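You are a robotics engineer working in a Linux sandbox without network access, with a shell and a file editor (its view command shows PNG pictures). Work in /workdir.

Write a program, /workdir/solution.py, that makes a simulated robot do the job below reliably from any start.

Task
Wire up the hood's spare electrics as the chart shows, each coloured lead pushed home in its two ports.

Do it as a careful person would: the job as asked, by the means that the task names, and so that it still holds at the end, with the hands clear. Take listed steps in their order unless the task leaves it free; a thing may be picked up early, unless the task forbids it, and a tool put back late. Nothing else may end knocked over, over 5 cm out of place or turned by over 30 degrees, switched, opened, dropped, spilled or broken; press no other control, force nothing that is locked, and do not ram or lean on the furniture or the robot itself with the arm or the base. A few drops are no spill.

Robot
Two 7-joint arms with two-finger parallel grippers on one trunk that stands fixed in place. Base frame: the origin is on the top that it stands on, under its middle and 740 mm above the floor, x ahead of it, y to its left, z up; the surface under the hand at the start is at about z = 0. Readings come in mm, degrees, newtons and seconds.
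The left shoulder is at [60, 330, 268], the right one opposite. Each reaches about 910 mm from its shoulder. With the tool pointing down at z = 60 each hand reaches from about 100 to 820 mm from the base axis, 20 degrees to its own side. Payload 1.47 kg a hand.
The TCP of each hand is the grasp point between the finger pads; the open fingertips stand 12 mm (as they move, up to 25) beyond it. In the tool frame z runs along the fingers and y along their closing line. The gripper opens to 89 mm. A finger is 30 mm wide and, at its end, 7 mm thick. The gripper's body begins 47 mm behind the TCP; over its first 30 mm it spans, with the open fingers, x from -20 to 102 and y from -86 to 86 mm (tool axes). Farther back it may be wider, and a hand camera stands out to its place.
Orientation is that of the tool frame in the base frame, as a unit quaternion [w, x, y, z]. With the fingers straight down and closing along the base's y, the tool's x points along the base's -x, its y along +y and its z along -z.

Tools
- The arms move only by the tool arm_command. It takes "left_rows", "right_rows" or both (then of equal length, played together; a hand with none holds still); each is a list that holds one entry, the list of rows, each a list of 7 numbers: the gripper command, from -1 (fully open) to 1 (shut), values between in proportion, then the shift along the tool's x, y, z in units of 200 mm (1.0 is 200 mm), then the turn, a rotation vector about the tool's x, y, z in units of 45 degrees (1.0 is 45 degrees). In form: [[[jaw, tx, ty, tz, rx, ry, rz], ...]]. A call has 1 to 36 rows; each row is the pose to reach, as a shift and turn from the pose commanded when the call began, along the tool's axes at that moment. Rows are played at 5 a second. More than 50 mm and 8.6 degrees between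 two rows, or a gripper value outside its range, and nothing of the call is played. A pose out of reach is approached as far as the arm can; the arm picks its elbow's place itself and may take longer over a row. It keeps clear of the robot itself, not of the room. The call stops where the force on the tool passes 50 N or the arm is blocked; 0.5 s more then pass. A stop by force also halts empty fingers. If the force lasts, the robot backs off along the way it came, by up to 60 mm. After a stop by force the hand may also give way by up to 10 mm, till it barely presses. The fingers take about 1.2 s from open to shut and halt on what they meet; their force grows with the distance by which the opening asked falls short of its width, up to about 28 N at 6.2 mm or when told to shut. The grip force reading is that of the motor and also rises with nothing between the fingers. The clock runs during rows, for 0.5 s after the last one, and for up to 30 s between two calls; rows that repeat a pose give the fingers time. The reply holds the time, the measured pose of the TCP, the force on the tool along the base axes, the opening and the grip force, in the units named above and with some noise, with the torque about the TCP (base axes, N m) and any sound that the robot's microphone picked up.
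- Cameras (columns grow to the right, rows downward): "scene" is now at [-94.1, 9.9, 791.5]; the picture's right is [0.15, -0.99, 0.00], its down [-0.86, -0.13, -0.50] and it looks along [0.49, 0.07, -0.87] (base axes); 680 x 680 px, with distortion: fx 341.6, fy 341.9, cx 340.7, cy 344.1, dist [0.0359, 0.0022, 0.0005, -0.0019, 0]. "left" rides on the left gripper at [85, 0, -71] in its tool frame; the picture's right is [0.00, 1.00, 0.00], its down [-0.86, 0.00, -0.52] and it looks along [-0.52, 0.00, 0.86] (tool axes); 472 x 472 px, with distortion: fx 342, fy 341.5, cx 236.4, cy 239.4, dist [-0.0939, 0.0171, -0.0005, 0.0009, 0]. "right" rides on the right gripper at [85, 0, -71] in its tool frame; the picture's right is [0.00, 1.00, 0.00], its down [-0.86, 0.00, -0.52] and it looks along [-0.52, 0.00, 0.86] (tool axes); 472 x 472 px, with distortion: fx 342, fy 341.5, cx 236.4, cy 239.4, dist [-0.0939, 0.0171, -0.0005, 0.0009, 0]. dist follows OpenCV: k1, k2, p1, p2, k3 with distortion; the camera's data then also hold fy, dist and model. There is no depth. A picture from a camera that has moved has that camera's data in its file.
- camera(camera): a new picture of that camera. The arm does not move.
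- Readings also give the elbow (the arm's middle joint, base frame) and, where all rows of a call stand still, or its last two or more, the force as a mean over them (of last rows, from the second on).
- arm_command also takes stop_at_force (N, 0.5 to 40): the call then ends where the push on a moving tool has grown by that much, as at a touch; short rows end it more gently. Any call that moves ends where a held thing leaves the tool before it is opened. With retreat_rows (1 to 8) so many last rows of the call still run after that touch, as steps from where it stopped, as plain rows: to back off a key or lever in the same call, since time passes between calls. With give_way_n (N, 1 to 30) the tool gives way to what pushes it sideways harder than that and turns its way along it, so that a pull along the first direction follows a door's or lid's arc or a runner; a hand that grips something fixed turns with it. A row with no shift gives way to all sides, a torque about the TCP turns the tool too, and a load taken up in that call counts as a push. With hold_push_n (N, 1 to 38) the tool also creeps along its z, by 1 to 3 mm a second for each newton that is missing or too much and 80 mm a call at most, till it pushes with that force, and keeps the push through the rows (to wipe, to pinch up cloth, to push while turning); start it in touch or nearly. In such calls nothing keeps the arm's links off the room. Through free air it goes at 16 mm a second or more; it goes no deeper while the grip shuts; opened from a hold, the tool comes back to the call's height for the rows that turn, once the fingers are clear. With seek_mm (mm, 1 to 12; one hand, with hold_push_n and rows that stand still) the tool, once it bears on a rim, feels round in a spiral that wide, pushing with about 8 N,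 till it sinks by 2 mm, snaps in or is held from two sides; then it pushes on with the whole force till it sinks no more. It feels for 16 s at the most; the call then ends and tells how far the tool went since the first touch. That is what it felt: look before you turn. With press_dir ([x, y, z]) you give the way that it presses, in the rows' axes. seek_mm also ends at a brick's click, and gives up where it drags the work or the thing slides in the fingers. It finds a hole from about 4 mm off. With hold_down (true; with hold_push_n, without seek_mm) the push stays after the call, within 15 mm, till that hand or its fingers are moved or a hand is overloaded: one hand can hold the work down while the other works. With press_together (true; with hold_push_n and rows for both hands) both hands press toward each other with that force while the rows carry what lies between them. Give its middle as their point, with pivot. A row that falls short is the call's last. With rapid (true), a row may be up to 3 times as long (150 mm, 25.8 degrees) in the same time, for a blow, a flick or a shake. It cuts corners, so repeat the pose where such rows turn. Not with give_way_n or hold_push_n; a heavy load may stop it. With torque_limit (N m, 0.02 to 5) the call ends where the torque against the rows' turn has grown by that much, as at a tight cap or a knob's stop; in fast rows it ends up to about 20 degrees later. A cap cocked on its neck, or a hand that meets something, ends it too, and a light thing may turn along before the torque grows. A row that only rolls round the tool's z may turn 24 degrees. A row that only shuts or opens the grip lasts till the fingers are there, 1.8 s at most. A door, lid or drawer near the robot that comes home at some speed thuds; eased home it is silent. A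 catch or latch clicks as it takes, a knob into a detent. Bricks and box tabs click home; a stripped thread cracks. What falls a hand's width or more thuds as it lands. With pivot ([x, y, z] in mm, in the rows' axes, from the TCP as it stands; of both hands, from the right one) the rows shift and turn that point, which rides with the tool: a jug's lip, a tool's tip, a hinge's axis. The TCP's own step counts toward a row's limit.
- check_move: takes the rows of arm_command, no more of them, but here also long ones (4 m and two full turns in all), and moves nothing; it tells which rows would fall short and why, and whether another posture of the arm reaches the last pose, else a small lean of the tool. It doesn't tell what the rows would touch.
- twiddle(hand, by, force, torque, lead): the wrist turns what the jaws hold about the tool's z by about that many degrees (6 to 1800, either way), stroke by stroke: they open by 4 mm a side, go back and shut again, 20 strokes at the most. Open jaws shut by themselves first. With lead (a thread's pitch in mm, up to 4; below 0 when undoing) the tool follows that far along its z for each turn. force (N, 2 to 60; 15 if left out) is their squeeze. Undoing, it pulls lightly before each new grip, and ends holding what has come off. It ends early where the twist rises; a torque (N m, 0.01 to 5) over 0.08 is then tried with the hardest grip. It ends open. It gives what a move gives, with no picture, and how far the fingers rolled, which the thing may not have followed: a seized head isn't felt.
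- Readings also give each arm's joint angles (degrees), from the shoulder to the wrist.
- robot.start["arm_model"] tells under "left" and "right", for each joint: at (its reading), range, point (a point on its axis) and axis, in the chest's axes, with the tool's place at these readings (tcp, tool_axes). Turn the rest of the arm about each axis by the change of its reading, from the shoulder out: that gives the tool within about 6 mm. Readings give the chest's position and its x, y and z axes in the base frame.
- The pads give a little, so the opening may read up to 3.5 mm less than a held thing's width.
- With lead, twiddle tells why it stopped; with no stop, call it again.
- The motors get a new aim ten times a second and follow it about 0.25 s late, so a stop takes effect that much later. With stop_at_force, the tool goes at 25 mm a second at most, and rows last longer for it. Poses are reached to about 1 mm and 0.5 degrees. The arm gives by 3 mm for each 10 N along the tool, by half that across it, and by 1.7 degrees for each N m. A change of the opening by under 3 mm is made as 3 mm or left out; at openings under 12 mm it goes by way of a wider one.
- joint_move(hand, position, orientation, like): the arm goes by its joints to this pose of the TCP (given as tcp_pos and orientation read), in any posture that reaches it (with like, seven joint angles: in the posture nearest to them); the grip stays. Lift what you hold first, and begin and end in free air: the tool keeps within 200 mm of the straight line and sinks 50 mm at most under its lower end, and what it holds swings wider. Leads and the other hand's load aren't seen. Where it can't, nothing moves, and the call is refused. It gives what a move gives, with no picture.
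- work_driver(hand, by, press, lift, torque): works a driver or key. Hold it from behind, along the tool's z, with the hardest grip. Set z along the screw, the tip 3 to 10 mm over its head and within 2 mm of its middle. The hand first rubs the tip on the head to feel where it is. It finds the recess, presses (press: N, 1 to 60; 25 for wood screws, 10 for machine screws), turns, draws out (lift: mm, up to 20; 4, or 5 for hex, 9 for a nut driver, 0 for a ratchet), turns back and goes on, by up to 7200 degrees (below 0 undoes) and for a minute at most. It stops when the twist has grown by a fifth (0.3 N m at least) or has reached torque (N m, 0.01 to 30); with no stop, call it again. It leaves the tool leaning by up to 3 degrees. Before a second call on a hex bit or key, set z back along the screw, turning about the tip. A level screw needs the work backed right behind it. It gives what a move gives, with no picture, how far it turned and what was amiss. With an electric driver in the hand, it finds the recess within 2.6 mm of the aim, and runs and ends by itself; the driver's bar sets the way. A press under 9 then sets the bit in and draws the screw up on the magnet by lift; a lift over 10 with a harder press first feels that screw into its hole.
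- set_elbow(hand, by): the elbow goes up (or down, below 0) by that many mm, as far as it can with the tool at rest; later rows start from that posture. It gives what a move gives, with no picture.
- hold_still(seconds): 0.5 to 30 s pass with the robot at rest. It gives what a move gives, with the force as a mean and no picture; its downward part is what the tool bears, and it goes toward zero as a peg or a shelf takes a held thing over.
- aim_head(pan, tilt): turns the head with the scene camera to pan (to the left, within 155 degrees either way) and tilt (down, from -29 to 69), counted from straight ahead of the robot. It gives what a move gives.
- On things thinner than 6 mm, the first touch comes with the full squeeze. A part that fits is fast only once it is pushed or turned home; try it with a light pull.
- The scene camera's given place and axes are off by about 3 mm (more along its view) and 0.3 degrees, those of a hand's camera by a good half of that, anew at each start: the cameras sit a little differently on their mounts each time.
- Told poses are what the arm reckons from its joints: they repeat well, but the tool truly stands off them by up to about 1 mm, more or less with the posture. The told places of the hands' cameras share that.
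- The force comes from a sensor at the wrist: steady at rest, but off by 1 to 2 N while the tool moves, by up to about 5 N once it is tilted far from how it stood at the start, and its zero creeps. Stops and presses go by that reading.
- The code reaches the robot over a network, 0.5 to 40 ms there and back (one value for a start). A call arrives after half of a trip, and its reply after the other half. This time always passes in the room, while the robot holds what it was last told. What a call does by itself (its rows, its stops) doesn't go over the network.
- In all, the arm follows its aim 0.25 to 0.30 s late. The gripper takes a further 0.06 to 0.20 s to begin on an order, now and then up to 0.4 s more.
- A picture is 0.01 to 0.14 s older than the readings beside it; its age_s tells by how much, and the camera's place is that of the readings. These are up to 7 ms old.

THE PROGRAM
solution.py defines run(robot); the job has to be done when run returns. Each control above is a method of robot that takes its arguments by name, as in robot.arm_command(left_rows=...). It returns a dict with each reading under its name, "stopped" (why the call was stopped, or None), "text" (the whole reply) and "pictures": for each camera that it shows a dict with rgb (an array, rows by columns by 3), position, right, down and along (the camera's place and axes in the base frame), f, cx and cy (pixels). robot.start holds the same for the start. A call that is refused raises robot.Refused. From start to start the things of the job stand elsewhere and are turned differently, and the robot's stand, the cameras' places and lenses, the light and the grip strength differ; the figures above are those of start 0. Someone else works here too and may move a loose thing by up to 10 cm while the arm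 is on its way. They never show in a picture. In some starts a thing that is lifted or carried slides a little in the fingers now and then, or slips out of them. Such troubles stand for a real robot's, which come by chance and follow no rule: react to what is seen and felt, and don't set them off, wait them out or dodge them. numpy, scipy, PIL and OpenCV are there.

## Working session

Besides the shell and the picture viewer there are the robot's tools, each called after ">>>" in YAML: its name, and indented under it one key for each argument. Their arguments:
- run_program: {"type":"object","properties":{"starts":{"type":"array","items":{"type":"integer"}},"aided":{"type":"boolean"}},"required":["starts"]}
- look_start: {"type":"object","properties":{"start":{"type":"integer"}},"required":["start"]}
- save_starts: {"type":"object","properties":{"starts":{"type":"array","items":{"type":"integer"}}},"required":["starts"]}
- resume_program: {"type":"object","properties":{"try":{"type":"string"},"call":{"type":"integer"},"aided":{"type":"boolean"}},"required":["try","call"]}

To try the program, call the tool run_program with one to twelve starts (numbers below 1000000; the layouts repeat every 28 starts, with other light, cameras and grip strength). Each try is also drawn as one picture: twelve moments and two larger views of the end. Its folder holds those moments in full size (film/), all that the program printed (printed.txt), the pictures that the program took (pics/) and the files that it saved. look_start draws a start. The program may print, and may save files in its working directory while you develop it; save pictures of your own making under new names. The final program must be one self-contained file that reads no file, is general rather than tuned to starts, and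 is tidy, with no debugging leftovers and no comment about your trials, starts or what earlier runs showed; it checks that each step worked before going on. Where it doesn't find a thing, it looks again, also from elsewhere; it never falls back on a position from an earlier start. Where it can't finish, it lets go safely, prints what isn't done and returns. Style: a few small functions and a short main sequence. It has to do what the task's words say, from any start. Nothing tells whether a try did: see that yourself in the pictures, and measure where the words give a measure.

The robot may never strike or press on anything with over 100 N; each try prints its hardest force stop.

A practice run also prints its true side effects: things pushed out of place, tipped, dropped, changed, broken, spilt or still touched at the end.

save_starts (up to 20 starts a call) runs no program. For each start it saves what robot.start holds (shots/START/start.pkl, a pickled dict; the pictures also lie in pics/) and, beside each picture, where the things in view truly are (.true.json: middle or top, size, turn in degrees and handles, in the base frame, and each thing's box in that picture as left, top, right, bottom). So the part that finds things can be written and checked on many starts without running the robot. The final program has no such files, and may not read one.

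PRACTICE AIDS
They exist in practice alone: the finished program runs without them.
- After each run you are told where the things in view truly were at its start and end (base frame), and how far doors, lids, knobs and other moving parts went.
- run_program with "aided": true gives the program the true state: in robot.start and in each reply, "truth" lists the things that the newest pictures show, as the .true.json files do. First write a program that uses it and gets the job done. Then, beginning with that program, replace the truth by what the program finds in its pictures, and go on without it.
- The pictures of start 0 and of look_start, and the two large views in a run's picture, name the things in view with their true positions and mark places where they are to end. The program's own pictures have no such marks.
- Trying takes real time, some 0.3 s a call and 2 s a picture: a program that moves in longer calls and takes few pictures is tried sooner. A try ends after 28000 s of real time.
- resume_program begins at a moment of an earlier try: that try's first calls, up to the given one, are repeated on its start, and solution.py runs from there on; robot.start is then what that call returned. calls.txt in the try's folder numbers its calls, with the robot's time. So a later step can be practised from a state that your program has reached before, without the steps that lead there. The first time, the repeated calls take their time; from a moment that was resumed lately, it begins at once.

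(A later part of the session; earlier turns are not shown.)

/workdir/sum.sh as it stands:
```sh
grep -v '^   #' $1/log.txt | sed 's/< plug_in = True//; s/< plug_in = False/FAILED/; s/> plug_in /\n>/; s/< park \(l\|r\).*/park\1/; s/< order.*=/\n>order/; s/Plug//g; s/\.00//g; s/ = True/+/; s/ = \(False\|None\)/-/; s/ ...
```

>>> run_program:
  starts: [84,88,89,90,91,95,102,105]

```text
start 84: the program ran to its end; ended at 2333 s after 1482 calls; force stops 0; side effects: none; picture: runs/015_start84/film.png
truly, at the start (base frame, mm): green lead middle [284.0, 443.0, 2.0]; green plug middle [397.0, 438.0, 6.0], turned 79.0 degrees; green plug middle [390.0, 403.0, 6.0], turned 79.0 degrees; purple lead middle [225.0, 329.0, 2.0]; purple plug middle [336.0, 303.0, 6.0], turned 68.0 degrees; purple plug middle [322.0, 270.0, 6.0], turned 68.0 degrees; brown lead middle [282.0, 250.0, 2.0]; brown plug middle [395.0, 238.0, 6.0], turned 75.0 degrees; brown plug middle [386.0, 203.0, 6.0], turned 75.0 degrees; pink lead middle [228.0, 184.0, 2.0]; pink plug middle [329.0, 134.0, 6.0], turned 55.0 degrees; pink plug middle [308.0, 104.0, 6.0], turned 55.0 degrees; blue lead middle [309.0, 61.0, 2.0]; blue plug middle [420.0, 83.0, 6.0], turned 92.0 degrees; blue plug middle [421.0, 47.0, 6.0], turned 92.0 degrees; red lead middle [307.0, 7.0, 2.0]
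truly, at the end (base frame, mm): green lead middle [376.0, 185.0, 34.0]; green plug middle [454.0, 55.0, 42.0], turned 90.0 degrees; green plug middle [454.0, 310.0, 42.0], turned 90.0 degrees; purple lead middle [378.0, 136.0, 27.0]; purple plug middle [454.0, 25.0, 42.0], turned 90.0 degrees; purple plug middle [454.0, 245.0, 42.0], turned 90.0 degrees; brown lead middle [380.0, 256.0, 26.0]; brown plug middle [454.0, 370.0, 42.0], turned 90.0 degrees; brown plug middle [454.0, 115.0, 42.0], turned 90.0 degrees; pink lead middle [374.0, 162.0, 25.0]; pink plug middle [454.0, 215.0, 42.0], turned 90.0 degrees; pink plug middle [454.0, 85.0, 42.0], turned 90.0 degrees; blue lead middle [381.0, 244.0, 29.0]; blue plug middle [454.0, 340.0, 42.0], turned 93.0 degrees; blue plug middle [454.0, 145.0, 42.0], turned 90.0 degrees; red lead middle [360.0, -165.0, 26.0]
All leads are wired and checked.

start 88: the program ran to its end; ended at 1662 s after 862 calls; force stops 1, the hardest at 50 N; side effects: none; picture: runs/015_start88/film.png
truly, at the start (base frame, mm): green lead middle [311.0, 282.0, 2.0]; green plug middle [424.0, 281.0, 6.0], turned 80.0 degrees; green plug middle [418.0, 246.0, 6.0], turned 80.0 degrees; purple lead middle [242.0, 163.0, 2.0]; purple plug middle [356.0, 161.0, 6.0], turned 80.0 degrees; purple plug middle [349.0, 126.0, 6.0], turned 80.0 degrees; brown lead middle [295.0, 9.0, 4.0]; brown plug middle [389.0, 73.0, 6.0], turned 115.0 degrees; brown plug middle [403.0, 40.0, 6.0], turned 114.0 degrees; pink lead middle [281.0, -20.0, 3.0]; pink plug middle [393.0, -4.0, 6.0], turned 87.0 degrees; pink plug middle [392.0, -42.0, 6.0], turned 91.0 degrees; blue lead middle [238.0, -105.0, 2.0]; blue plug middle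 [350.0, -90.0, 6.0], turned 88.0 degrees; blue plug middle [349.0, -126.0, 6.0], turned 88.0 degrees; red lead middle [251.0, -186.0, 2.0]
truly, at the end (base frame, mm): green lead middle [384.0, 32.0, 32.0]; green plug middle [454.0, -95.0, 42.0], turned 90.0 degrees; green plug middle [454.0, 160.0, 42.0], turned 90.0 degrees; purple lead middle [372.0, -16.0, 36.0]; purple plug middle [454.0, -125.0, 42.0], turned 90.0 degrees; purple plug middle [454.0, 95.0, 42.0], turned 90.0 degrees; brown lead middle [368.0, 92.0, 20.0]; brown plug middle [454.0, 220.0, 42.0], turned 91.0 degrees; brown plug middle [454.0, -35.0, 42.0], turned 91.0 degrees; pink lead middle [362.0, -16.0, 19.0]; pink plug middle [454.0, 65.0, 42.0], turned 90.0 degrees; pink plug middle [454.0, -65.0, 42.0], turned 90.0 degrees; blue lead middle [374.0, 92.0, 29.0]; blue plug middle [454.0, -5.0, 42.0], turned 90.0 degrees; blue plug middle [454.0, 190.0, 42.0], turned 90.0 degrees; red lead middle [352.0, -320.0, 22.0]
All leads are wired and checked.

start 89: the program ran to its end; ended at 2016 s after 1236 calls; force stops 0; side effects: none; picture: runs/015_start89/film.png
truly, at the start (base frame, mm): green lead middle [283.0, 381.0, 2.0]; green plug middle [396.0, 369.0, 6.0], turned 75.0 degrees; green plug middle [386.0, 334.0, 6.0], turned 75.0 degrees; purple lead middle [260.0, 237.0, 2.0]; purple plug middle [371.0, 260.0, 6.0], turned 93.0 degrees; purple plug middle [372.0, 224.0, 6.0], turned 93.0 degrees; brown lead middle [284.0, 176.0, 2.0]; brown plug middle [397.0, 182.0, 6.0], turned 84.0 degrees; brown plug middle [393.0, 146.0, 6.0], turned 84.0 degrees; pink lead middle [208.0, 61.0, 4.0]; pink plug middle [317.0, 87.0, 6.0], turned 98.0 degrees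; pink plug middle [321.0, 52.0, 6.0], turned 93.0 degrees; blue lead middle [288.0, 61.0, 2.0]; blue plug middle [399.0, 41.0, 6.0], turned 71.0 degrees; blue plug middle [387.0, 7.0, 6.0], turned 71.0 degrees; red lead middle [264.0, -115.0, 2.0]
truly, at the end (base frame, mm): green lead middle [383.0, 132.0, 36.0]; green plug middle [454.0, 5.0, 42.0], turned 90.0 degrees; green plug middle [454.0, 260.0, 42.0], turned 90.0 degrees; purple lead middle [379.0, 85.0, 34.0]; purple plug middle [454.0, -25.0, 42.0], turned 90.0 degrees; purple plug middle [454.0, 195.0, 42.0], turned 90.0 degrees; brown lead middle [369.0, 192.0, 22.0]; brown plug middle [454.0, 320.0, 42.0], turned 90.0 degrees; brown plug middle [454.0, 65.0, 42.0], turned 90.0 degrees; pink lead middle [359.0, 86.0, 27.0]; pink plug middle [454.0, 35.0, 42.0], turned -91.0 degrees; pink plug middle [454.0, 165.0, 42.0], turned 90.0 degrees; blue lead middle [370.0, 190.0, 24.0]; blue plug middle [454.0, 95.0, 42.0], turned 90.0 degrees; blue plug middle [454.0, 290.0, 42.0], turned 91.0 degrees; red lead middle [352.0, -230.0, 21.0]
All leads are wired and checked.

start 90: the program ran to its end; ended at 15 s after 15 calls; force stops 0; side effects: none; picture: runs/015_start90/film.png
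truly, at the start (base frame, mm): green lead middle [217.0, 410.0, 3.0]; green plug middle [330.0, 417.0, 6.0], turned 85.0 degrees; green plug middle [326.0, 382.0, 6.0], turned 83.0 degrees; purple lead middle [308.0, 374.0, 2.0]; purple plug middle [414.0, 414.0, 6.0], turned 101.0 degrees; purple plug middle [421.0, 379.0, 6.0], turned 101.0 degrees; brown lead middle [233.0, 270.0, 2.0]; brown plug middle [344.0, 295.0, 6.0], turned 94.0 degrees; brown plug middle [346.0, 259.0, 6.0], turned 94.0 degrees; pink lead middle [256.0, 209.0, 2.0]; pink plug middle [368.0, 215.0, 6.0], turned 84.0 degrees; pink plug middle [365.0, 179.0, 6.0], turned 84.0 degrees; blue lead middle [254.0, 130.0, 2.0]; blue plug middle [366.0, 116.0, 6.0], turned 74.0 degrees; blue plug middle [356.0, 81.0, 6.0], turned 74.0 degrees; red lead middle [311.0, 1.0, 2.0]
truly, at the end (base frame, mm): green lead middle [217.0, 410.0, 3.0]; green plug middle [330.0, 417.0, 6.0], turned 85.0 degrees; green plug middle [326.0, 382.0, 6.0], turned 83.0 degrees; purple lead middle [308.0, 374.0, 2.0]; purple plug middle [414.0, 414.0, 6.0], turned 101.0 degrees; purple plug middle [421.0, 379.0, 6.0], turned 101.0 degrees; brown lead middle [233.0, 270.0, 2.0]; brown plug middle [344.0, 295.0, 6.0], turned 94.0 degrees; brown plug middle [346.0, 259.0, 6.0], turned 94.0 degrees; pink lead middle [256.0, 209.0, 2.0]; pink plug middle [368.0, 215.0, 6.0], turned 84.0 degrees; pink plug middle [365.0, 179.0, 6.0], turned 84.0 degrees; blue lead middle [254.0, 130.0, 2.0]; blue plug middle [366.0, 116.0, 6.0], turned 74.0 degrees; blue plug middle [356.0, 81.0, 6.0], turned 74.0 degrees; red lead middle [311.0, 1.0, 2.0]
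Stopped: the chart could not be read
Not wired: green, purple, brown, pink, blue, red, white, yellow, black, orange

start 91: the program ran to its end; ended at 3110 s after 1879 calls; force stops 0; side effects: none; picture: runs/015_start91/film.png
truly, at the start (base frame, mm): green lead middle [177.0, 211.0, 2.0]; green plug middle [274.0, 269.0, 6.0], turned 112.0 degrees; green plug middle [288.0, 235.0, 6.0], turned 112.0 degrees; purple lead middle [294.0, 207.0, 6.0]; purple plug middle [406.0, 215.0, 6.0], turned 83.0 degrees; purple plug middle [402.0, 179.0, 6.0], turned 83.0 degrees; brown lead middle [222.0, 141.0, 4.0]; brown plug middle [335.0, 129.0, 6.0], turned 75.0 degrees; brown plug middle [324.0, 95.0, 6.0], turned 74.0 degrees; pink lead middle [290.0, 109.0, 2.0]; pink plug middle [403.0, 110.0, 6.0], turned 82.0 degrees; pink plug middle [397.0, 74.0, 6.0], turned 81.0 degrees; blue lead middle [292.0, 4.0, 2.0]; blue plug middle [400.0, 35.0, 6.0], turned 97.0 degrees; blue plug middle [404.0, -1.0, 6.0], turned 97.0 degrees; red lead middle [285.0, -70.0, 2.0]
truly, at the end (base frame, mm): green lead middle [368.0, 87.0, 34.0]; green plug middle [452.0, -45.0, 42.0], turned 89.0 degrees; green plug middle [454.0, 210.0, 42.0], turned 90.0 degrees; purple lead middle [395.0, 36.0, 32.0]; purple plug middle [454.0, -75.0, 42.0], turned 90.0 degrees; purple plug middle [454.0, 145.0, 42.0], turned 90.0 degrees; brown lead middle [382.0, 137.0, 26.0]; brown plug middle [454.0, 15.0, 42.0], turned -91.0 degrees; brown plug middle [454.0, 270.0, 42.0], turned 90.0 degrees; pink lead middle [436.0, -11.0, 46.0]; pink plug middle [453.0, 114.0, 42.0], turned 92.0 degrees; pink plug middle [453.0, -15.0, 41.0], turned -92.0 degrees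; blue lead middle [377.0, 143.0, 26.0]; blue plug middle [454.0, 45.0, 42.0], turned 90.0 degrees; blue plug middle [454.0, 240.0, 42.0], turned 90.0 degrees; red lead middle [366.0, -277.0, 27.0]
Not wired: orange

start 95: the program ran to its end; ended at 1811 s after 978 calls; force stops 0; side effects: none; picture: runs/015_start95/film.png
truly, at the start (base frame, mm): green lead middle [263.0, 349.0, 2.0]; green plug middle [360.0, 407.0, 6.0], turned 112.0 degrees; green plug middle [374.0, 374.0, 6.0], turned 112.0 degrees; purple lead middle [209.0, 212.0, 4.0]; purple plug middle [284.0, 299.0, 6.0], turned 134.0 degrees; purple plug middle [304.0, 270.0, 6.0], turned 127.0 degrees; brown lead middle [265.0, 227.0, 3.0]; brown plug middle [379.0, 244.0, 6.0], turned 88.0 degrees; brown plug middle [374.0, 207.0, 6.0], turned 94.0 degrees; pink lead middle [212.0, 107.0, 2.0]; pink plug middle [319.0, 142.0, 6.0], turned 99.0 degrees; pink plug middle [325.0, 107.0, 6.0], turned 99.0 degrees; blue lead middle [346.0, 94.0, 9.0]; blue plug middle [419.0, 155.0, 6.0], turned 77.0 degrees; blue plug middle [411.0, 120.0, 6.0], turned 77.0 degrees; red lead middle [293.0, 62.0, 2.0]
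truly, at the end (base frame, mm): green lead middle [373.0, 185.0, 32.0]; green plug middle [454.0, 55.0, 42.0], turned 90.0 degrees; green plug middle [454.0, 310.0, 42.0], turned 90.0 degrees; purple lead middle [386.0, 155.0, 32.0]; purple plug middle [454.0, 25.0, 42.0], turned 90.0 degrees; purple plug middle [454.0, 245.0, 42.0], turned 91.0 degrees; brown lead middle [368.0, 243.0, 19.0]; brown plug middle [454.0, 370.0, 42.0], turned 90.0 degrees; brown plug middle [454.0, 115.0, 42.0], turned 90.0 degrees; pink lead middle [361.0, 126.0, 19.0]; pink plug middle [454.0, 215.0, 42.0], turned 90.0 degrees; pink plug middle [454.0, 85.0, 42.0], turned 90.0 degrees; blue lead middle [398.0, 216.0, 30.0]; blue plug middle [454.0, 340.0, 42.0], turned 90.0 degrees; blue plug middle [454.0, 145.0, 42.0], turned 90.0 degrees; red lead middle [350.0, -173.0, 25.0]
All leads are wired and checked.

start 102: the program ran to its end; ended at 2197 s after 1394 calls; force stops 0; side effects: none; picture: runs/015_start102/film.png
truly, at the start (base frame, mm): green lead middle [286.0, 227.0, 2.0]; green plug middle [397.0, 203.0, 6.0], turned 69.0 degrees; green plug middle [384.0, 170.0, 6.0], turned 69.0 degrees; purple lead middle [296.0, 134.0, 2.0]; purple plug middle [408.0, 122.0, 6.0], turned 75.0 degrees; purple plug middle [399.0, 87.0, 6.0], turned 75.0 degrees; brown lead middle [207.0, 32.0, 2.0]; brown plug middle [321.0, 33.0, 6.0], turned 81.0 degrees; brown plug middle [315.0, -2.0, 6.0], turned 81.0 degrees; pink lead middle [281.0, -42.0, 2.0]; pink plug middle [394.0, -36.0, 6.0], turned 84.0 degrees; pink plug middle [390.0, -72.0, 6.0], turned 84.0 degrees; blue lead middle [261.0, -148.0, 2.0]; blue plug middle [372.0, -131.0, 6.0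], turned 90.0 degrees; blue plug middle [372.0, -167.0, 6.0], turned 90.0 degrees; red lead middle [274.0, -223.0, 2.0]
truly, at the end (base frame, mm): green lead middle [386.0, -17.0, 26.0]; green plug middle [454.0, -145.0, 42.0], turned 90.0 degrees; green plug middle [454.0, 110.0, 42.0], turned 90.0 degrees; purple lead middle [376.0, -65.0, 24.0]; purple plug middle [454.0, -175.0, 42.0], turned 90.0 degrees; purple plug middle [454.0, 45.0, 42.0], turned 90.0 degrees; brown lead middle [368.0, 40.0, 23.0]; brown plug middle [454.0, 170.0, 42.0], turned 90.0 degrees; brown plug middle [454.0, -85.0, 42.0], turned 90.0 degrees; pink lead middle [351.0, -56.0, 17.0]; pink plug middle [454.0, 15.0, 42.0], turned 90.0 degrees; pink plug middle [454.0, -115.0, 42.0], turned 90.0 degrees; blue lead middle [374.0, 43.0, 30.0]; blue plug middle [454.0, -55.0, 42.0], turned 90.0 degrees; blue plug middle [454.0, 140.0, 42.0], turned 90.0 degrees; red lead middle [365.0, -376.0, 21.0]
All leads are wired and checked.

start 105: the program ran to its end; ended at 2481 s after 1630 calls; force stops 0; side effects: none; picture: runs/015_start105/film.png
truly, at the start (base frame, mm): green lead middle [268.0, 369.0, 2.0]; green plug middle [381.0, 357.0, 6.0], turned 75.0 degrees; green plug middle [371.0, 322.0, 6.0], turned 75.0 degrees; purple lead middle [271.0, 288.0, 2.0]; purple plug middle [383.0, 269.0, 6.0], turned 71.0 degrees; purple plug middle [371.0, 235.0, 6.0], turned 71.0 degrees; brown lead middle [217.0, 115.0, 2.0]; brown plug middle [314.0, 173.0, 6.0], turned 112.0 degrees; brown plug middle [327.0, 139.0, 6.0], turned 112.0 degrees; pink lead middle [299.0, 158.0, 6.0]; pink plug middle [411.0, 150.0, 6.0], turned 75.0 degrees; pink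 plug middle [401.0, 115.0, 6.0], turned 75.0 degrees; blue lead middle [300.0, 76.0, 2.0]; blue plug middle [414.0, 63.0, 6.0], turned 54.0 degrees; blue plug middle [393.0, 34.0, 6.0], turned 54.0 degrees; red lead middle [283.0, -101.0, 2.0]
truly, at the end (base frame, mm): green lead middle [384.0, 133.0, 35.0]; green plug middle [454.0, 5.0, 42.0], turned 90.0 degrees; green plug middle [454.0, 260.0, 42.0], turned 90.0 degrees; purple lead middle [377.0, 85.0, 27.0]; purple plug middle [454.0, -25.0, 42.0], turned 90.0 degrees; purple plug middle [454.0, 195.0, 42.0], turned 90.0 degrees; brown lead middle [368.0, 192.0, 24.0]; brown plug middle [454.0, 320.0, 42.0], turned 90.0 degrees; brown plug middle [454.0, 65.0, 42.0], turned 90.0 degrees; pink lead middle [352.0, 110.0, 18.0]; pink plug middle [454.0, 165.0, 42.0], turned 90.0 degrees; pink plug middle [454.0, 35.0, 42.0], turned 90.0 degrees; blue lead middle [378.0, 197.0, 27.0]; blue plug middle [454.0, 95.0, 42.0], turned 89.0 degrees; blue plug middle [454.0, 290.0, 42.0], turned 90.0 degrees; red lead middle [366.0, -224.0, 28.0]
All leads are wired and checked.
```

```bash
cd /workdir
sed -i 's/s\/find \/\//s\/find \/\/; s\/^park.$\/\/; s\/^board.*\/\/; s\/^ports.*\/\/; s\/ s0\\.[89][0-9])\/)\//' sum.sh
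for s in 84 88 89 91; do echo "=== $s"; sh sum.sh runs/015_start$s 800 | grep -v '^> check' ; done
```

```text
=== 84
 
>order (brown blue pink purple green) 
> blue v5 (-46,73 y2) WHOLE60 lgrasp+ v7 C74+0:1->F(-170,36 y0) v8 (-164,29 y-2) lgrasp+ push135+s 
> pink DRAW#151 lgrasp+ push75+ ->((-170,75 y0 s1)) v17 (-347,199 y144) SHIFT40 lgrasp+ v19 B9+0:6->F(-195,199 y-40) v20 (-206,207 y-150) lgrasp+ push205+ 
> purple v21 (-143,260 y-22) WHOLE60 CHECK#253 lgrasp+ v23 C144+0f:10->F(-195,354 y-40) v24 (-213,316 y-44) lgrasp+ push235+ 
>order (yellow white orange red black) 
> orange v38 (-60,-249 y11) WHOLE60 rgrasp+ STOP10#459 v40 B9+0:8->F(-170,-374 y0) v41 (-101,-348 y4) WHOLE60 rgrasp+ v43 B9+0:9->F(-170,-403 y0) v44 (-173,-417 y-22) rgrasp+ push-235+ 
> red v47 (-49,-30 y-6) WHOLE60 rgrasp+ v49 C144+0:3->F(-170,36 y0) v50 (-162,-10 y-7) rgrasp+ push-105+s 
> black v53 (-134,-136 y160 s0.64) WHOLE60 v55 none SHIFT40 v57 none SHIFT300 rgrasp-#628 v59 B9+60:202->F(-195,-16 y0) v63 (-122,-110 y15 s0.73) WHOLE60 rgrasp+ v65 C144+0:2->F(-245,-170 y0) v67 (-240,-164 y10 s0.62) rgrasp-#681 v69 (-239,-164 y12 s0.64) B9+48:40 rgrasp-#696 v71 (-239,-164 y12 s0.64) SHIFT40 v73 none B9+24:73 rgrasp-#719 v80 (-239,-164 y12 s0.62) SHIFT40 v82 none SHIFT300 CHECK#780 rgrasp-#784 v84 B9+60:103->F(-195,-14 y0) v91 (-239,-164 y12 s0.64) SHIFT40 v93 none SHIFT300 CHECK#839 CHECK#850 rgrasp-#856 v95 C84+0:82->F(-245,-224 y0) v101 (-239,-165 y11 s0.62) SHIFT40 v103 none SHIFT300 CHECK#908 CHECK#914 CHECK#916 CHECK#922 CHECK#924 CHECK#929 v105 none CHECK#935 B9+48:141 rgrasp-#941 v112 (-239,-164 y11 s0.65) SHIFT40 v114 none SHIFT300 rgrasp-#1003 v116 B9+24:171->F(
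>order () 
>order (black) 
> black v155 (-238,-165 y11 s0.60) rgrasp-#1240 v157 (-239,-164 y11 s0.64) SHIFT40 rgrasp-#1265 v159 B9+36:34->F(-195,-14 y0) v165 (-238,-165 y10 s0.64) SHIFT40 v167 none B9+60:64 rgrasp-#1308 v173 (-238,-165 y11 s0.64) SHIFT40 v175 none SHIFT300 rgrasp-#1361 v177 B9+24:91->F(-195,-15 y0) v180 (-238,-165 y11 s0.64) SHIFT40 rgrasp+ v182 C124+0:23->F(-245,-225 y-40) v183 (-223,-179 y-9) rgrasp+ push-295+ 
> black DRAW#1417 none v185 (-183,-140 y70) rgrasp+ push-75+ 
13 plain
   #490 joint_move REFUSED it found no way there; nothing moved
   #772 joint_move REFUSED it found no way there; nothing moved
   #774 joint_move REFUSED it found no way there; nothing moved
   #775 joint_move REFUSED it found no way there; nothing moved
   #841 joint_move REFUSED it found no way there; nothing moved
 t2333 
=== 88
 
>order (brown pink purple green blue) 
> pink v5 (-69,98 y-39) WHOLE60 lgrasp+ v7 C114+0:19->F(-195,155 y0) v8 (-194,149 y4) lgrasp+ push205+ 
> pink DRAW#123 lgrasp+ push205+ ->((-195,115 y0 s1)) v11 (-260,104 y-118) lgrasp+ push75+ 
> purple v12 (-116,264 y-10) WHOLE60 lgrasp+ v14 C144+0:1->F(-195,329 y0) v15 (-167,283 y-7) lgrasp+ push235+ 
> green v17 (-47,384 y-9) WHOLE60 CHECK#246 rgrasp-#253 v19 C144+0:1->F(-170,449 y40) v20 (-47,384 y-9) WHOLE60 lgrasp+ v22 C124+0:21->F(-95,449 y0) v23 (-88,393 y-8) lgrasp+ push300+ 
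>order (black yellow white red orange) 
> black DRAW#393 rgrasp+ push-295+s ->((-170,-415 y0 s1)) v32 (-247,-439 y-126) rgrasp+ push-75-(seek#441) rgrasp+ press-75+ 
> yellow v33 (-75,-178 y2) WHOLE60 rgrasp+ v35 C144+0f:10->F(-145,-275 y0) v36 (-148,-251 y17) rgrasp+ push-325+ 
> white v38 (-105,-145 y2) WHOLE60 CHECK#532 rgrasp+ v40 C114+0f:10->F(-170,-115 y0) v41 (-154,-107 y-10) WHOLE60 rgrasp+ v43 C104+0:2->F(-195,-77 y0) v44 (-196,-89 y-11) WHOLE60 rgrasp+ v46 C104+0f:10->F(-195,23 y0) v48 (-200,-49 y153 s0.62) rgrasp+ push-205-(seek#608) STOP10#610 v49 (-182,-62 y8 s0.72) rgrasp+ push-45-(seek#634) rgrasp+ press-45+ 
> white v51 (-182,-85 y-159) SHIFT40 lgrasp+ v53 B9+0:5->F(-195,-115 y-80) v54 (-203,-98 y-148) rgrasp+ push-205+ 
> red v55 (-119,-76 y-14 s0.78) WHOLE60 rgrasp+ v57 C144+0:1->F(-170,-2 y0) v58 (-172,-28 y-17) rgrasp+ push-105+ 
> red v63 (-72,-102 y32 s0.70) B9+48:35 rgrasp+ push-265+s 
> orange v64 (-56,-328 y2 s0.65) WHOLE60 rgrasp+ v66 B9+36:54->F(-170,-418 y0) v67 (-158,-386 y22) B9+0:33 rgrasp+ push-235+s 
9 plain
   #248 joint_move REFUSED it found no way there; nothing moved
   #467 joint_move REFUSED it found no way there; nothing moved
   #577 joint_move REFUSED it found no way there; nothing moved
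   #840 t1630 R arm_c1 [-13.6, -204.7, 61.4] y-0 w21.6 F[-2, 2, 1] j[29, -28, 111, -161, -45, -19] el-155 stopped in row 1 (right hand): the force on the tool passed its limit at 50 N (the readings are from after the stop); the commanded pose is now 
 t1662 
=== 89
 
>order (brown blue pink purple green) 
> pink v8 (-116,168 y-68 s0.67) WHOLE60 v10 none SHIFT40 v12 none SHIFT300 lgrasp+ v14 C94+0:73->F(-220,198 y0) v15 (-204,210 y20) lgrasp+ push205+ 
> pink DRAW#172 lgrasp+ push205+s ->((-170,85 y0 s1)) v18 (-250,64 y-127) lgrasp+ push75+s 
> purple v19 (-95,264 y1) WHOLE60 lgrasp+ v21 C144+0:1->F(-220,234 y0) v22 (-221,242 y6) lgrasp+ push235+s 
>order (yellow white black red orange) 
> white v31 (-99,-104 y10) WHOLE60 CHECK#388 lgrasp+ v33 C144+0:1->F(-195,-137 y0) v34 (-190,-115 y-0) B9+0:30 rgrasp+ push-45+ 
> black v40 (-166,-222 y-5 s0.66) WHOLE60 CHECK#473 CHECK#475 CHECK#477 CHECK#485 rgrasp+ v42 C124+0f:11->F(-245,-192 y-40) v43 (-213,-171 y-38) rgrasp+ push-75+ 
> black DRAW#513 rgrasp+ push-75+s ->((-170,45 y0 s1)) v46 (-257,26 y154) rgrasp+ push-295+s 
> red v49 (-74,-61 y29) SHIFT40 v51 none DRAW#596 rgrasp+ push-105+s ->((-170,-15 y0 s1)) v58 (-297,-150 y-119) rgrasp+ push-265+s 
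> orange v59 (-134,-344 y25) WHOLE60 rgrasp+ v61 C144+0:2->F(-170,-464 y0) v62 (-179,-408 y34 s0.69) WHOLE60 rgrasp-#700 v64 C124+0:2->F(-220,-468 y0) v65 (-186,-398 y27 s0.70) WHOLE60 rgrasp-#718 v67 C104+0:22->F(-220,-467 y0) v68 (-186,-398 y28 s0.71) SHIFT40 v70 none B9+0:45 rgrasp-#736 v71 (-186,-399 y27 s0.70) SHIFT40 v73 none SHIFT300 rgrasp+ v75 C124+0:62->F(-220,-459 y0) v76 (-224,-426 y15 s0.72) rgrasp-#777 v77 (-224,-426 y15 s0.67) SHIFT40 rgrasp+ v79 C94+0:22->F(-195,-486 y0) v80 (-224,-424 y12 s0.66) SHIFT40 v82 none B9+24:69 rgrasp-#816 v83 (-224,-424 y12 s0.67) SHIFT40 v85 none SHIFT300 rgrasp-#843 v87 B9+48:95->F(-195,-484 y0) v88 (-224,-424 y12 s0.67) SHIFT40 v90 none SHIFT300 rgrasp-#870 v92 B9+60:119->F(-195,-484 y0) v93 (-224,-424 y12 s0.68) SHIFT40 v95 none SHIFT300 rgr
>order () 
>order (orange) 
> orange v109 (-224,-424 y12 s0.69) rgrasp-#967 v110 (-224,-423 y12 s0.68) SHIFT40 v112 none B9+24:49 rgrasp-#988 v113 (-224,-423 y13 s0.68) WHOLE60 rgrasp-#1007 v115 C94+0:42->F(-220,-492 y-40) v116 (-224,-423 y13 s0.70) SHIFT40 v118 none SHIFT300 rgrasp-#1033 v120 B9+36:91->F(-195,-483 y0) v121 (-224,-423 y12 s0.71) SHIFT40 v123 none SHIFT300 rgrasp-#1060 v125 C124+0:62->F(-170,-483 y0) v126 (-224,-423 y10 s0.71) SHIFT40 CHECK#1078 rgrasp+ v128 C144+0:2->F(-195,-363 y40) v130 (-226,-422 y10 s0.70) SHIFT40 rgrasp+ STOP10#1114 v132 C124+0:22->F(-170,-482 y0) v133 (-203,-417 y25 s0.66) SHIFT40 rgrasp+ v135 C64+0:7->F(-220,-477 y-40) v136 (-210,-466 y-28 s0.72) rgrasp-#1148 v137 (-209,-466 y-28 s0.71) SHIFT40 rgrasp+ v139 C124+0f:11->F(-195,-406 y40) v141 (-174,-447 y14) rgrasp+ push-235+ 
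12 plain
   #390 joint_move REFUSED it found no way there; nothing moved
   #480 joint_move REFUSED it found no way there; nothing moved
   #481 joint_move REFUSED it found no way there; nothing moved
   #699 t1293 R arm_c3 [-280.3, -470.2, 130.3] y35 w12.8 F[-1, -1, 0] j[-13, -22, 147, 173, -44, -81] el-300 the right wrist leant on something, up to 46 N | hardest press of base, trunk or arm so far: 44 N | stopped in row 3 (right hand): the arm wa
   #717 t1310 R arm_c3 [-262.5, -452.3, 107.7] y30 w12.8 F[0, 0, 0] j[-10, -23, 148, 175, -40, -72] el-309 the right wrist leant on something, up to 42 N | hardest press of base, trunk or arm so far: 44 N | stopped in row 3 (right hand): the arm was 
 t2016 
=== 91
 
>order (pink purple blue brown green) 
> pink DRAW#60 lgrasp+ push205+(seek#81) ->((-120,385 y0 s1)) v6 (-214,371 y102) SHIFT40 lgrasp+ v8 C84+0:33->F(-220,191 y80) v9 (-237,156 y134) lgrasp+ push75+ 
> blue v12 (-65,124 y6 s0.78) WHOLE60 lgrasp+ v14 C144+0:1->F(-170,88 y0) v15 (-166,115 y-0) lgrasp+ push135+ 
> brown v17 (-134,242 y11 s0.71) WHOLE60 lgrasp+ v19 C144+0:1->F(-220,182 y0) v20 (-223,219 y22 s0.71) SHIFT40 lgrasp+ v22 C94+0:2->F(-245,129 y-40) v23 (-221,169 y151 s0.60) SHIFT40 lgrasp-#295 v25 B9+24:34->F(-195,109 y0) v26 (-225,169 y147 s0.61) SHIFT40 v28 none SHIFT300 lgrasp-#322 v30 B9+48:70->F(-195,109 y0) v31 (-227,185 y6 s0.69) SHIFT40 CHECK#341 lgrasp+ v33 C114+0:2->F(-245,245 y0) v34 (-245,221 y-7) lgrasp+ push360+s 
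> green v37 (-167,394 y71) lgrasp+ push45-(seek#428) lgrasp+ press45+ 
>order (yellow white orange black red) 
> orange v44 (-47,-262 y-2) WHOLE60 rgrasp+ v46 B9+0:5->F(-170,-442 y0) v47 (-169,-432 y-30) rgrasp+ push-235+s 
> orange v52 (-21,-270 y-30 s0.76) SHIFT40 v54 none DRAW#596 none SHIFT300 rgrasp+ v57 C114+0:43->F(-120,-390 y-80) v64 (-118,-284 y-144 s0.61) SHIFT40 rgrasp+ STOP10#660 v66 C44+0f:36->F(-220,-344 y0) v67 (-41,-232 y11 s0.69) SHIFT40 rgrasp+ STOP10#682 v69 C44+0:35->F(-195,-382 y40) DRAW#686 none v72 (-85,-309 y2 s0.78) SHIFT40 v74 none DRAW#706 none SHIFT300 rgrasp+ v77 C64+0:81->F(-120,-399 y80) v78 (-93,-413 y44 s0.71) SHIFT40 rgrasp+ v80 C54+0:24->F(-95,-473 y-40) v81 (-100,-476 y-50 s0.63) SHIFT40 rgrasp+ v83 C54+0:3->F(-170,-476 y-40) v84 (-167,-475 y-40 s0.67) SHIFT40 rgrasp+ v86 C54+0:14->F(-120,-415 y-40) DRAW#802 none v88 (-120,-412 y-49 s0.75) SHIFT40 v90 none DRAW#818 none SHIFT300 rgrasp+ v93 B9+36:193->F(-195,-472 y0) v94 (-164,-491 y-20 s0.61) SHIFT40 rgrasp+ v96 C64+0:21->
> black v107 (-116,-264 y-16) WHOLE60 rgrasp+ v109 C154+0f:25->F(-145,-264 y-40) v110 (-172,-311 y-46) WHOLE60 rgrasp+ v112 C144+0:3->F(-245,-74 y0) v113 (-252,-124 y-14) WHOLE60 v115 none CHECK#1004 rgrasp+ push-75+s 
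> black DRAW#1021 rgrasp+ push-75+s ->((-195,105 y0 s1)) v122 (-363,-78 y-138) SHIFT40 rgrasp+ v124 B9+0f:20->F(-220,-48 y0) v125 (-224,-64 y-37) rgrasp+ push-295+s 
> red v126 (-69,8 y2) WHOLE60 rgrasp+ v128 C144+0:2->F(-170,8 y0) v129 (-171,3 y-5) WHOLE60 lgrasp+ v131 C144+0:2->F(-220,3 y0) v132 (-219,2 y-3) B9+0:23 rgrasp+ push-105+ 
>order () 
>order (orange yellow) 
> orange v141 (-241,-345 y-77 s0.64) SHIFT40 rgrasp+ v143 C54+0:3->F(-220,-465 y0) v144 (-223,-462 y5 s0.64) SHIFT40 rgrasp+ v146 C54+0:2->F(-220,-402 y0) v147 (-221,-401 y4 s0.64) SHIFT40 rgrasp+ v149 C44+0:8->F(-245,-461 y0) v150 (-244,-459 y5 s0.70) SHIFT40 rgrasp+ v152 C54+0:1->F(-245,-399 y0) v153 (-246,-396 y5 s0.71) SHIFT40 rgrasp+ v155 C54+0:1->F(-245,-456 y0) v156 (-246,-452 y6 s0.71) SHIFT40 rgrasp-#1401 v158 C104+0:21->F(-245,-392 y0) v159 (-246,-452 y5 s0.70) SHIFT40 v161 none SHIFT300 rgrasp+ v163 C154+0f:32->F(-245,-392 y0) v164 (-261,-421 y-3 s0.70) SHIFT40 rgrasp+ v166 C54+0:1->F(-195,-451 y40) v167 (-197,-450 y44 s0.66) SHIFT40 rgrasp+ v169 C54+0:2->F(-220,-510 y-40) v170 (-217,-508 y-34 s0.62) SHIFT40 rgrasp+ v172 C54+0:2->F(-245,-478 y-40) v173 (-243,-475 y-33 s0.66) SHI
>order () 
>order (orange) 
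> orange v186 (-216,-381 y-67 s0.68) SHIFT40 CHECK#1644 rgrasp+ v188 C54+0:1->F(-220,-351 y0) v189 (-222,-348 y4 s0.68) SHIFT40 rgrasp+ ELBOW#1674 off 75 v191 C54+0:2->F(-245,-408 y0) v192 (-246,-404 y6 s0.68) SHIFT40 rgrasp+ v194 C54+0:1->F(-245,-464 y0) v195 (-244,-460 y8 s0.68) SHIFT40 rgrasp+ v197 C54+0:2->F(-245,-400 y0) v198 (-246,-395 y6 s0.72) SHIFT40 rgrasp+ v200 C104+0:6->F(-245,-455 y0) v201 (-256,-411 y29 s0.78) SHIFT40 rgrasp-#1764 v203 C104+0:2->F(-220,-381 y0) v204 (-256,-411 y30 s0.78) SHIFT40 rgrasp+ v206 C54+0:24->F(-195,-381 y-40) v207 (-192,-381 y-39 s0.65) SHIFT40 rgrasp+ v209 C54+0f:13->F(-220,-351 y-40) v210 (-219,-349 y-38 s0.67) SHIFT40 v212 none SHIFT300 v214 none FAILED
12 plain
   #994 joint_move REFUSED it found no way there; nothing moved
   #1082 joint_move REFUSED it found no way there; nothing moved
   #1400 t2376 R arm_c3 [-347.8, -442.6, 110.9] y-14 w12.9 F[0, 1, -1] j[-10, -24, 148, 174, -41, -52] el-249 the right wrist leant on something, up to 53 N | stopped in row 3 (right hand): the arm was blocked (hand on something outside); the command
   #1699 t2831 R arm_c4 [-298.1, -449.1, 78.4] y1 w21.8 F[0, 0, -1] j[-9, -85, 146, 164, -36, -43] el-306 the right wrist leant on something, up to 50 N | hardest press of base, trunk or arm so far: 37 N | stopped in row 4 (right hand): the arm was b
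   #1763 t2923 R arm_c3 [-343.1, -450.8, 119.6] y6 w13.7 F[1, 0, -1] j[-11, -25, 147, 174, -42, -72] el-248 the right wrist leant on something, up to 55 N | hardest press of base, trunk or arm so far: 52 N | stopped in row 3 (right hand): the arm was
 t3110 
```

```bash
cd /workdir && for s in 95 102 105; do echo "=== $s"; sh sum.sh runs/015_start$s 520 | grep -v '^> check\|^>order\|REFUSED' ; done; cat runs/015_start90/log.txt | cut -c1-200 | head -30; ls runs/015_start90/pics; python lv.py both 84:69 89:62,88 91:144 
```

```text
=== 95
 
> blue v3 (-46,145 y-13) WHOLE60 lgrasp+ v5 C44+0:1->F(-95,145 y0) v6 (-95,138 y-4) WHOLE60 lgrasp+ v8 C74+0:1->F(-195,-11 y40) v9 (-188,-37 y-82 s0.70) lgrasp+ push135+ 
> brown v12 (-91,196 y4) WHOLE60 lgrasp+ v14 C54+0:1->F(-170,204 y0) v15 (-115,190 y16) lgrasp+ push105+s 
> pink DRAW#199 lgrasp+ push75+ ->((-170,-15 y0 s1)) v20 (-297,47 y171) lgrasp+ push205+s 
> purple v21 (-223,293 y111) WHOLE60 lgrasp+ v23 B9+24:8->F(-170,444 y0) v24 (-173,450 y67) lgrasp+ push235-(seek#286) v25 (-178,419 y53) lgrasp+ push235+ 
> purple v26 (-269,289 y168) SHIFT40 rgrasp+ v28 B9+0:6->F(-220,229 y-40) v29 (-227,228 y-100) lgrasp+ push15+ 
> orange v36 (-65,-338 y26) WHOLE60 CHECK#460 CHECK#462 rgrasp+ STOP10#468 v38 C154+0:10->F(-170,-490 y0) v39 (-169,-448 y21) rgrasp+ push-235+s 
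> yellow v45 (-126,-159 y-7) WHOLE60 rgrasp+ v47 C144+0:2->F(-245,-159 y0) v48 (-245,-158 y0) SHIFT40 rgrasp+ v50 C44+0:1->F(-245,-68 y0) v51 (-244,-68 y1) rgrasp+ push-135+s 
> black v53 (-159,-280 y-20 s0.77) WHOLE60 CHECK#629 CHECK#633 CHECK#635 CHECK#637 CHECK#641 CHECK#645 rgrasp+ v55 C144+0f:11->F(-245,-160 y0) v56 (-239,-218 y161 s0.64) WHOLE60 rgrasp-#671 v58 B9+0:9->F(-170,-338 y0) v59 (-262,-218 y-19 s0.68) rgrasp+ push-295+s 
> black DRAW#695 none v61 (-186,-219 y64) B9+24:23 rgrasp+ push-75+ 
> red v62 (-60,38 y3) WHOLE60 rgrasp+ v64 C144+0:3->F(-170,8 y0) v65 (-171,18 y3) WHOLE60 rgrasp+ v67 C144+0:2->F(-245,-42 y-40) v68 (-220,5 y-9) WHOLE60 lgrasp+ v70 C144+0:2->F(-245,125 y0) v71 (-256,74 y-31 s0.74) SHIFT40 lgrasp+ v73 C54+0:3->F(-245,134 y-40) v74 (-244,134 y-41) SHIFT40 CHECK#824 CHECK#832 CHECK#834 CHECK#842 CHECK#854 v76 none SHIFT300 CHECK#864 CHECK#866 CHECK#882 CHECK#884 lgrasp+ v78 B9+24:20->F(-220,194 y0) v79 (-219,194 y-0) rgrasp+ push-105+s 
10 plain
   #468 t914 R arm_c17 [-316.0, -485.8, 38.7] y0 w1.9 F[1, 0, 1] j[12, 113, 160, 156, -28, -27] el-399 the right wrist leant on something, up to 35 N | hardest press of base, trunk or arm so far: 31 N | stopped in row 17 (right hand): the arm was blo
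   #469 t915 R arm_c3 [-317.3, -483.8, 38.2] y1 w1.9 F[1, 0, 1] j[11, 113, 160, 158, -27, -30] el-397 the right wrist leant on something, up to 27 N | hardest press of base, trunk or arm so far: 31 N | stopped in row 1 (right hand): the arm was block
   #470 t916 R arm_c1 [-316.6, -484.2, 38.1] y1 w21.9 F[1, 0, 1] j[11, 114, 160, 158, -27, -30] el-396 the right wrist leant on something, up to 11 N | hardest press of base, trunk or arm so far: 31 N
   #471 t917 R arm_c4 [-319.6, -479.6, 48.9] y1 w21.9 F[1, 0, 1] j[16, 122, 162, 153, -31, -23] el-394 the right wrist leant on something, up to 45 N | hardest press of base, trunk or arm so far: 31 N | stopped in row 3 (right hand): the arm was bloc
   #472 t918 R arm_c3 [-320.3, -478.2, 54.3] y1 w21.9 F[1, 0, 1] j[18, 123, 162, 153, -32, -22] el-394 the right wrist leant on something, up to 18 N | hardest press of base, trunk or arm so far: 31 N | stopped in row 2 (right hand): the arm was bloc
 t1812 
=== 102
 
> pink DRAW#61 rgrasp+ push75+ ->((-195,135 y0 s1)) v10 (-353,230 y143) rgrasp+ push205+s 
> brown v15 (-152,181 y-15) WHOLE60 lgrasp+ v17 C134+0:1->F(-195,211 y0) v18 (-197,194 y-13) lgrasp+ push105+s 
> blue v20 (-93,55 y11) WHOLE60 rgrasp+ v22 C144+0:1->F(-220,55 y0) v23 (-219,54 y0) rgrasp+ push135+ 
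> white v29 (-88,-102 y-0 s0.77) WHOLE60 rgrasp+ v31 C114+0:1->F(-170,-108 y40) v43 (-348,-148 y84 s0.71) SHIFT40 v45 none SHIFT300 v47 none FAILED 
> black v50 (-161,-288 y8) WHOLE60 CHECK#528 CHECK#532 CHECK#534 CHECK#538 rgrasp+ v52 C94+0:1->F(-170,-399 y0) v55 (-181,-324 y155 s0.62) rgrasp-#568 v58 (-190,-324 y41 s0.61) SHIFT40 v60 none B9+0:59 rgrasp-#597 v63 (-180,-323 y149 s0.61) SHIFT40 v65 none B9+24:72 rgrasp-#626 v70 (-189,-323 y40 s0.62) SHIFT40 v72 none SHIFT300 rgrasp-#673 v74 C164+0:93->F(-220,-503 y-40) v81 (-178,-323 y132 s0.61) SHIFT40 v83 none SHIFT300 rgrasp-#727 v85 B9+36:111->F(-170,-473 y0) v94 (-186,-320 y36 s0.70) SHIFT40 v96 none SHIFT
> orange v149 (-234,-405 y25) SHIFT40 v151 none SHIFT300 rgrasp+ v153 C44+0:136->F(-220,-465 y40) v154 (-226,-428 y42) rgrasp+ push-235+s 
> black v166 (-145,-144 y61 s0.78) WHOLE60 rgrasp+ v168 C144+0:1->F(-195,-324 y0) v169 (-208,-272 y32) rgrasp+ push-295+ 
> black DRAW#1207 rgrasp+ push-295+s ->((-170,-355 y0 s1)) v172 (-279,-385 y-147) rgrasp+ push-75+ 
> white NOTFOUND v180 (-146,-124 y24 s0.57) SHIFT40 rgrasp+ v182 C104+0:1->F(-220,-304 y0) v183 (-221,-282 y19) WHOLE60 v185 none rgrasp+ push-205+ 
13 plain
   #793 t1302 R arm_c4 [-349.2, -466.5, 73.1] y1 w21.7 F[0, 1, 0] j[31, 70, 130, 138, -47, -38] el-292 the right wrist leant on something, up to 28 N | stopped in row 4 (right hand): the arm was blocked; the commanded pose is now the measured one
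   #794 t1303 R arm_c3 [-349.4, -464.4, 76.6] y1 w21.7 F[0, 0, 0] j[31, 71, 129, 139, -48, -38] el-291 the right wrist leant on something, up to 22 N | stopped in row 2 (right hand): the arm was blocked; the commanded pose is now the measured one
   #795 t1304 R arm_c3 [-348.8, -459.3, 97.4] y1 w21.7 F[0, 0, 0] j[30, 75, 128, 142, -51, -41] el-281 the right wrist leant on something, up to 18 N | stopped in row 3 (right hand): the arm was blocked; the commanded pose is now the measured one
 t2197 
=== 105
 
> pink v3 (-54,190 y-16) WHOLE60 CHECK#52 CHECK#54 CHECK#56 CHECK#58 CHECK#60 lgrasp+ v5 C144+0:1->F(-220,220 y0) v6 (-221,245 y19) lgrasp+ push205-(seek#88) v7 (-225,202 y-15 s0.79) lgrasp+ push205+s 
> pink DRAW#113 lgrasp+ push205+s ->((-170,25 y0 s1)) v9 (-225,37 y-113) lgrasp+ push75+ 
> blue v12 (-51,103 y-37) WHOLE60 lgrasp-#210 v14 C154+0:10->F(-170,43 y0) v15 (-51,103 y-37) WHOLE60 lgrasp+ v17 C154+0:30->F(-170,43 y0) v18 (-174,66 y-10 s0.73) SHIFT40 lgrasp+ v20 C114+0:1->F(-220,6 y-40) v21 (-195,54 y-29 s0.78) SHIFT40 lgrasp+ v23 C134+0:37->F(-245,114 y0) v24 (-252,84 y-38) lgrasp+ push135+ 
> white v34 (-82,-104 y5) WHOLE60 CHECK#454 rgrasp-#460 v36 C144+0:1->F(-195,-139 y0) v37 (-82,-104 y5) WHOLE60 rgrasp+ v39 C144+0:21->F(-195,-140 y0) v40 (-195,-148 y-4) rgrasp+ push-205+s 
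> black v42 (-72,-296 y3 s0.73) WHOLE60 rgrasp+ v44 C144+0f:10->F(-195,-416 y0) v45 (-203,-378 y22) rgrasp+ push-295+s 
> black DRAW#569 none v47 (-192,-233 y87) rgrasp+ push-75+ 
> red v48 (-66,-61 y6 s0.73) WHOLE60 rgrasp+ v50 C144+0:1->F(-195,-31 y0) v51 (-197,-48 y-14 s0.78) SHIFT40 rgrasp+ v53 C104+0:1->F(-220,12 y0) v54 (-224,-23 y-17 s0.72) rgrasp-#643 v55 (-224,-24 y-16 s0.72) SHIFT40 rgrasp+ v57 C134+0f:10->F(-245,66 y0) v58 (-252,15 y-31 s0.70) rgrasp-#680 v59 (-261,5 y-27 s0.72) SHIFT40 rgrasp-#699 v61 B9+24:33->F(-170,5 y0) v62 (-260,5 y-27 s0.73) SHIFT40 rgrasp+ v64 C104+0f:30->F(-245,95 y0) v66 (-267,30 y-36 s0.64) rgrasp-#739 v67 (-266,30 y-35 s0.62) B9+60:40 rgrasp-#750 v68 (
> orange v80 (-24,-376 y-6) WHOLE60 rgrasp+ v82 C144+0:1->F(-195,-466 y0) v83 (-198,-432 y17 s0.69) WHOLE60 rgrasp-#883 v85 B9+0:6->F(-170,-381 y0) v86 (-198,-431 y15 s0.72) WHOLE60 v88 none B9+0:32 rgrasp-#906 v89 (-198,-431 y16 s0.70) SHIFT40 v91 none SHIFT300 rgrasp-#933 v93 B9+24:102->F(-170,-371 y0) v94 (-198,-431 y15 s0.71) SHIFT40 v96 none SHIFT300 rgrasp-#960 v98 B9+24:136->F(-170,-371 y0) v99 (-198,-431 y15 s0.70) SHIFT40 v101 none SHIFT300 rgrasp-#987 v103 B9+24:171->F(-170,-371 y0) v104 (-198,-431 y11 s0
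> orange v135 (-198,-429 y10 s0.72) WHOLE60 v137 none SHIFT40 v139 none SHIFT300 rgrasp-#1204 v141 B9+0:59->F(-170,-369 y0) v142 (-198,-429 y10 s0.72) WHOLE60 rgrasp-#1227 v144 B9+0:25->F(-170,-379 y0) v145 (-198,-429 y10 s0.73) WHOLE60 v147 none SHIFT40 v149 none SHIFT300 rgrasp-#1266 v151 B9+24:105->F(-170,-369 y0) v152 (-198,-429 y10 s0.73) SHIFT40 v154 none SHIFT300 rgrasp-#1293 v156 B9+0:145->F(-170,-369 y0) v157 (-198,-429 y10 s0.72) SHIFT40 v159 none SHIFT300 rgrasp-#1320 v161 B9+24:188->F(-170,-369 y0) v162
> red NOTFOUND v184 (-277,101 y-152 s0.58) SHIFT40 v186 none SHIFT300 rgrasp-#1490 v188 B9+36:245->F(-195,41 y0) v196 (-284,102 y-51 s0.67) WHOLE60 lgrasp+ v198 C154+0f:17->F(-245,169 y0) v200 (-257,79 y-28) rgrasp+ push-105+s 
12 plain
   #859 t1486 R joint [-302.1, -438.3, 136.5] y5 w22.1 F[0, 0, 1] j[36, 105, 145, 151, -64, -18] el-428 the right wrist leant on something, up to 80 N | stopped (right hand): the arm was blocked; the commanded pose is now the measured one
 t2481 
board [469.6  64.2   0. ] 0.12
   #1 t3 R joint [-137.5, -392.8, 635.4] y-47 w88.8 F[0, 0, 0] j[-45, 0, 98, -1, 88, -139] el-397 
< park right = None
   #2 t5 L joint [-89.7, -0.0, 380.3] y-0 w88.8 F[1, 1, -1] j[-33, 8, 135, -34, 55, -113] el342 
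   #4 t7 L arm_c1 [-89.9, 0.3, 380.1] y0 w22.1 F[1, 1, 0] j[-33, 8, 135, -34, 55, -113] el343 
   #6 t8 L joint [-70.1, 50.2, 380.2] y-0 w22.1 F[1, 1, 0] j[-39, 8, 141, -29, 49, -125] el341 
   #8 t9 L arm_c1 [-70.1, 50.2, 380.1] y0 w22.1 F[1, 1, 0] j[-39, 8, 141, -29, 49, -125] el341 
   #10 t11 L joint [-120.4, -30.5, 379.2] y0 w22.1 F[1, 1, 0] j[-31, 9, 133, -36, 60, -106] el345 
   #12 t11 L arm_c1 [-120.2, -30.3, 379.7] y-0 w22.1 F[2, 1, 0] j[-31, 9, 133, -36, 60, -106] el345 
   #14 t13 L arm_c1 [-120.2, -30.3, 379.6] y-0 w22.1 F[1, 1, 0] j[-31, 9, 133, -36, 60, -106] el345 
   #15 t15 L joint [-137.0, 265.7, 635.7] y77 w22.1 F[1, 1, 0] j[-45, 0, 98, 1, 88, -107] el264 
< park left = None
real 19 s
000_left.json
000_left.png
000_right.json
000_right.png
000_scene.json
000_scene.png
006_left.json
006_left.png
010_left.json
010_left.png
014_left.json
014_left.png
```

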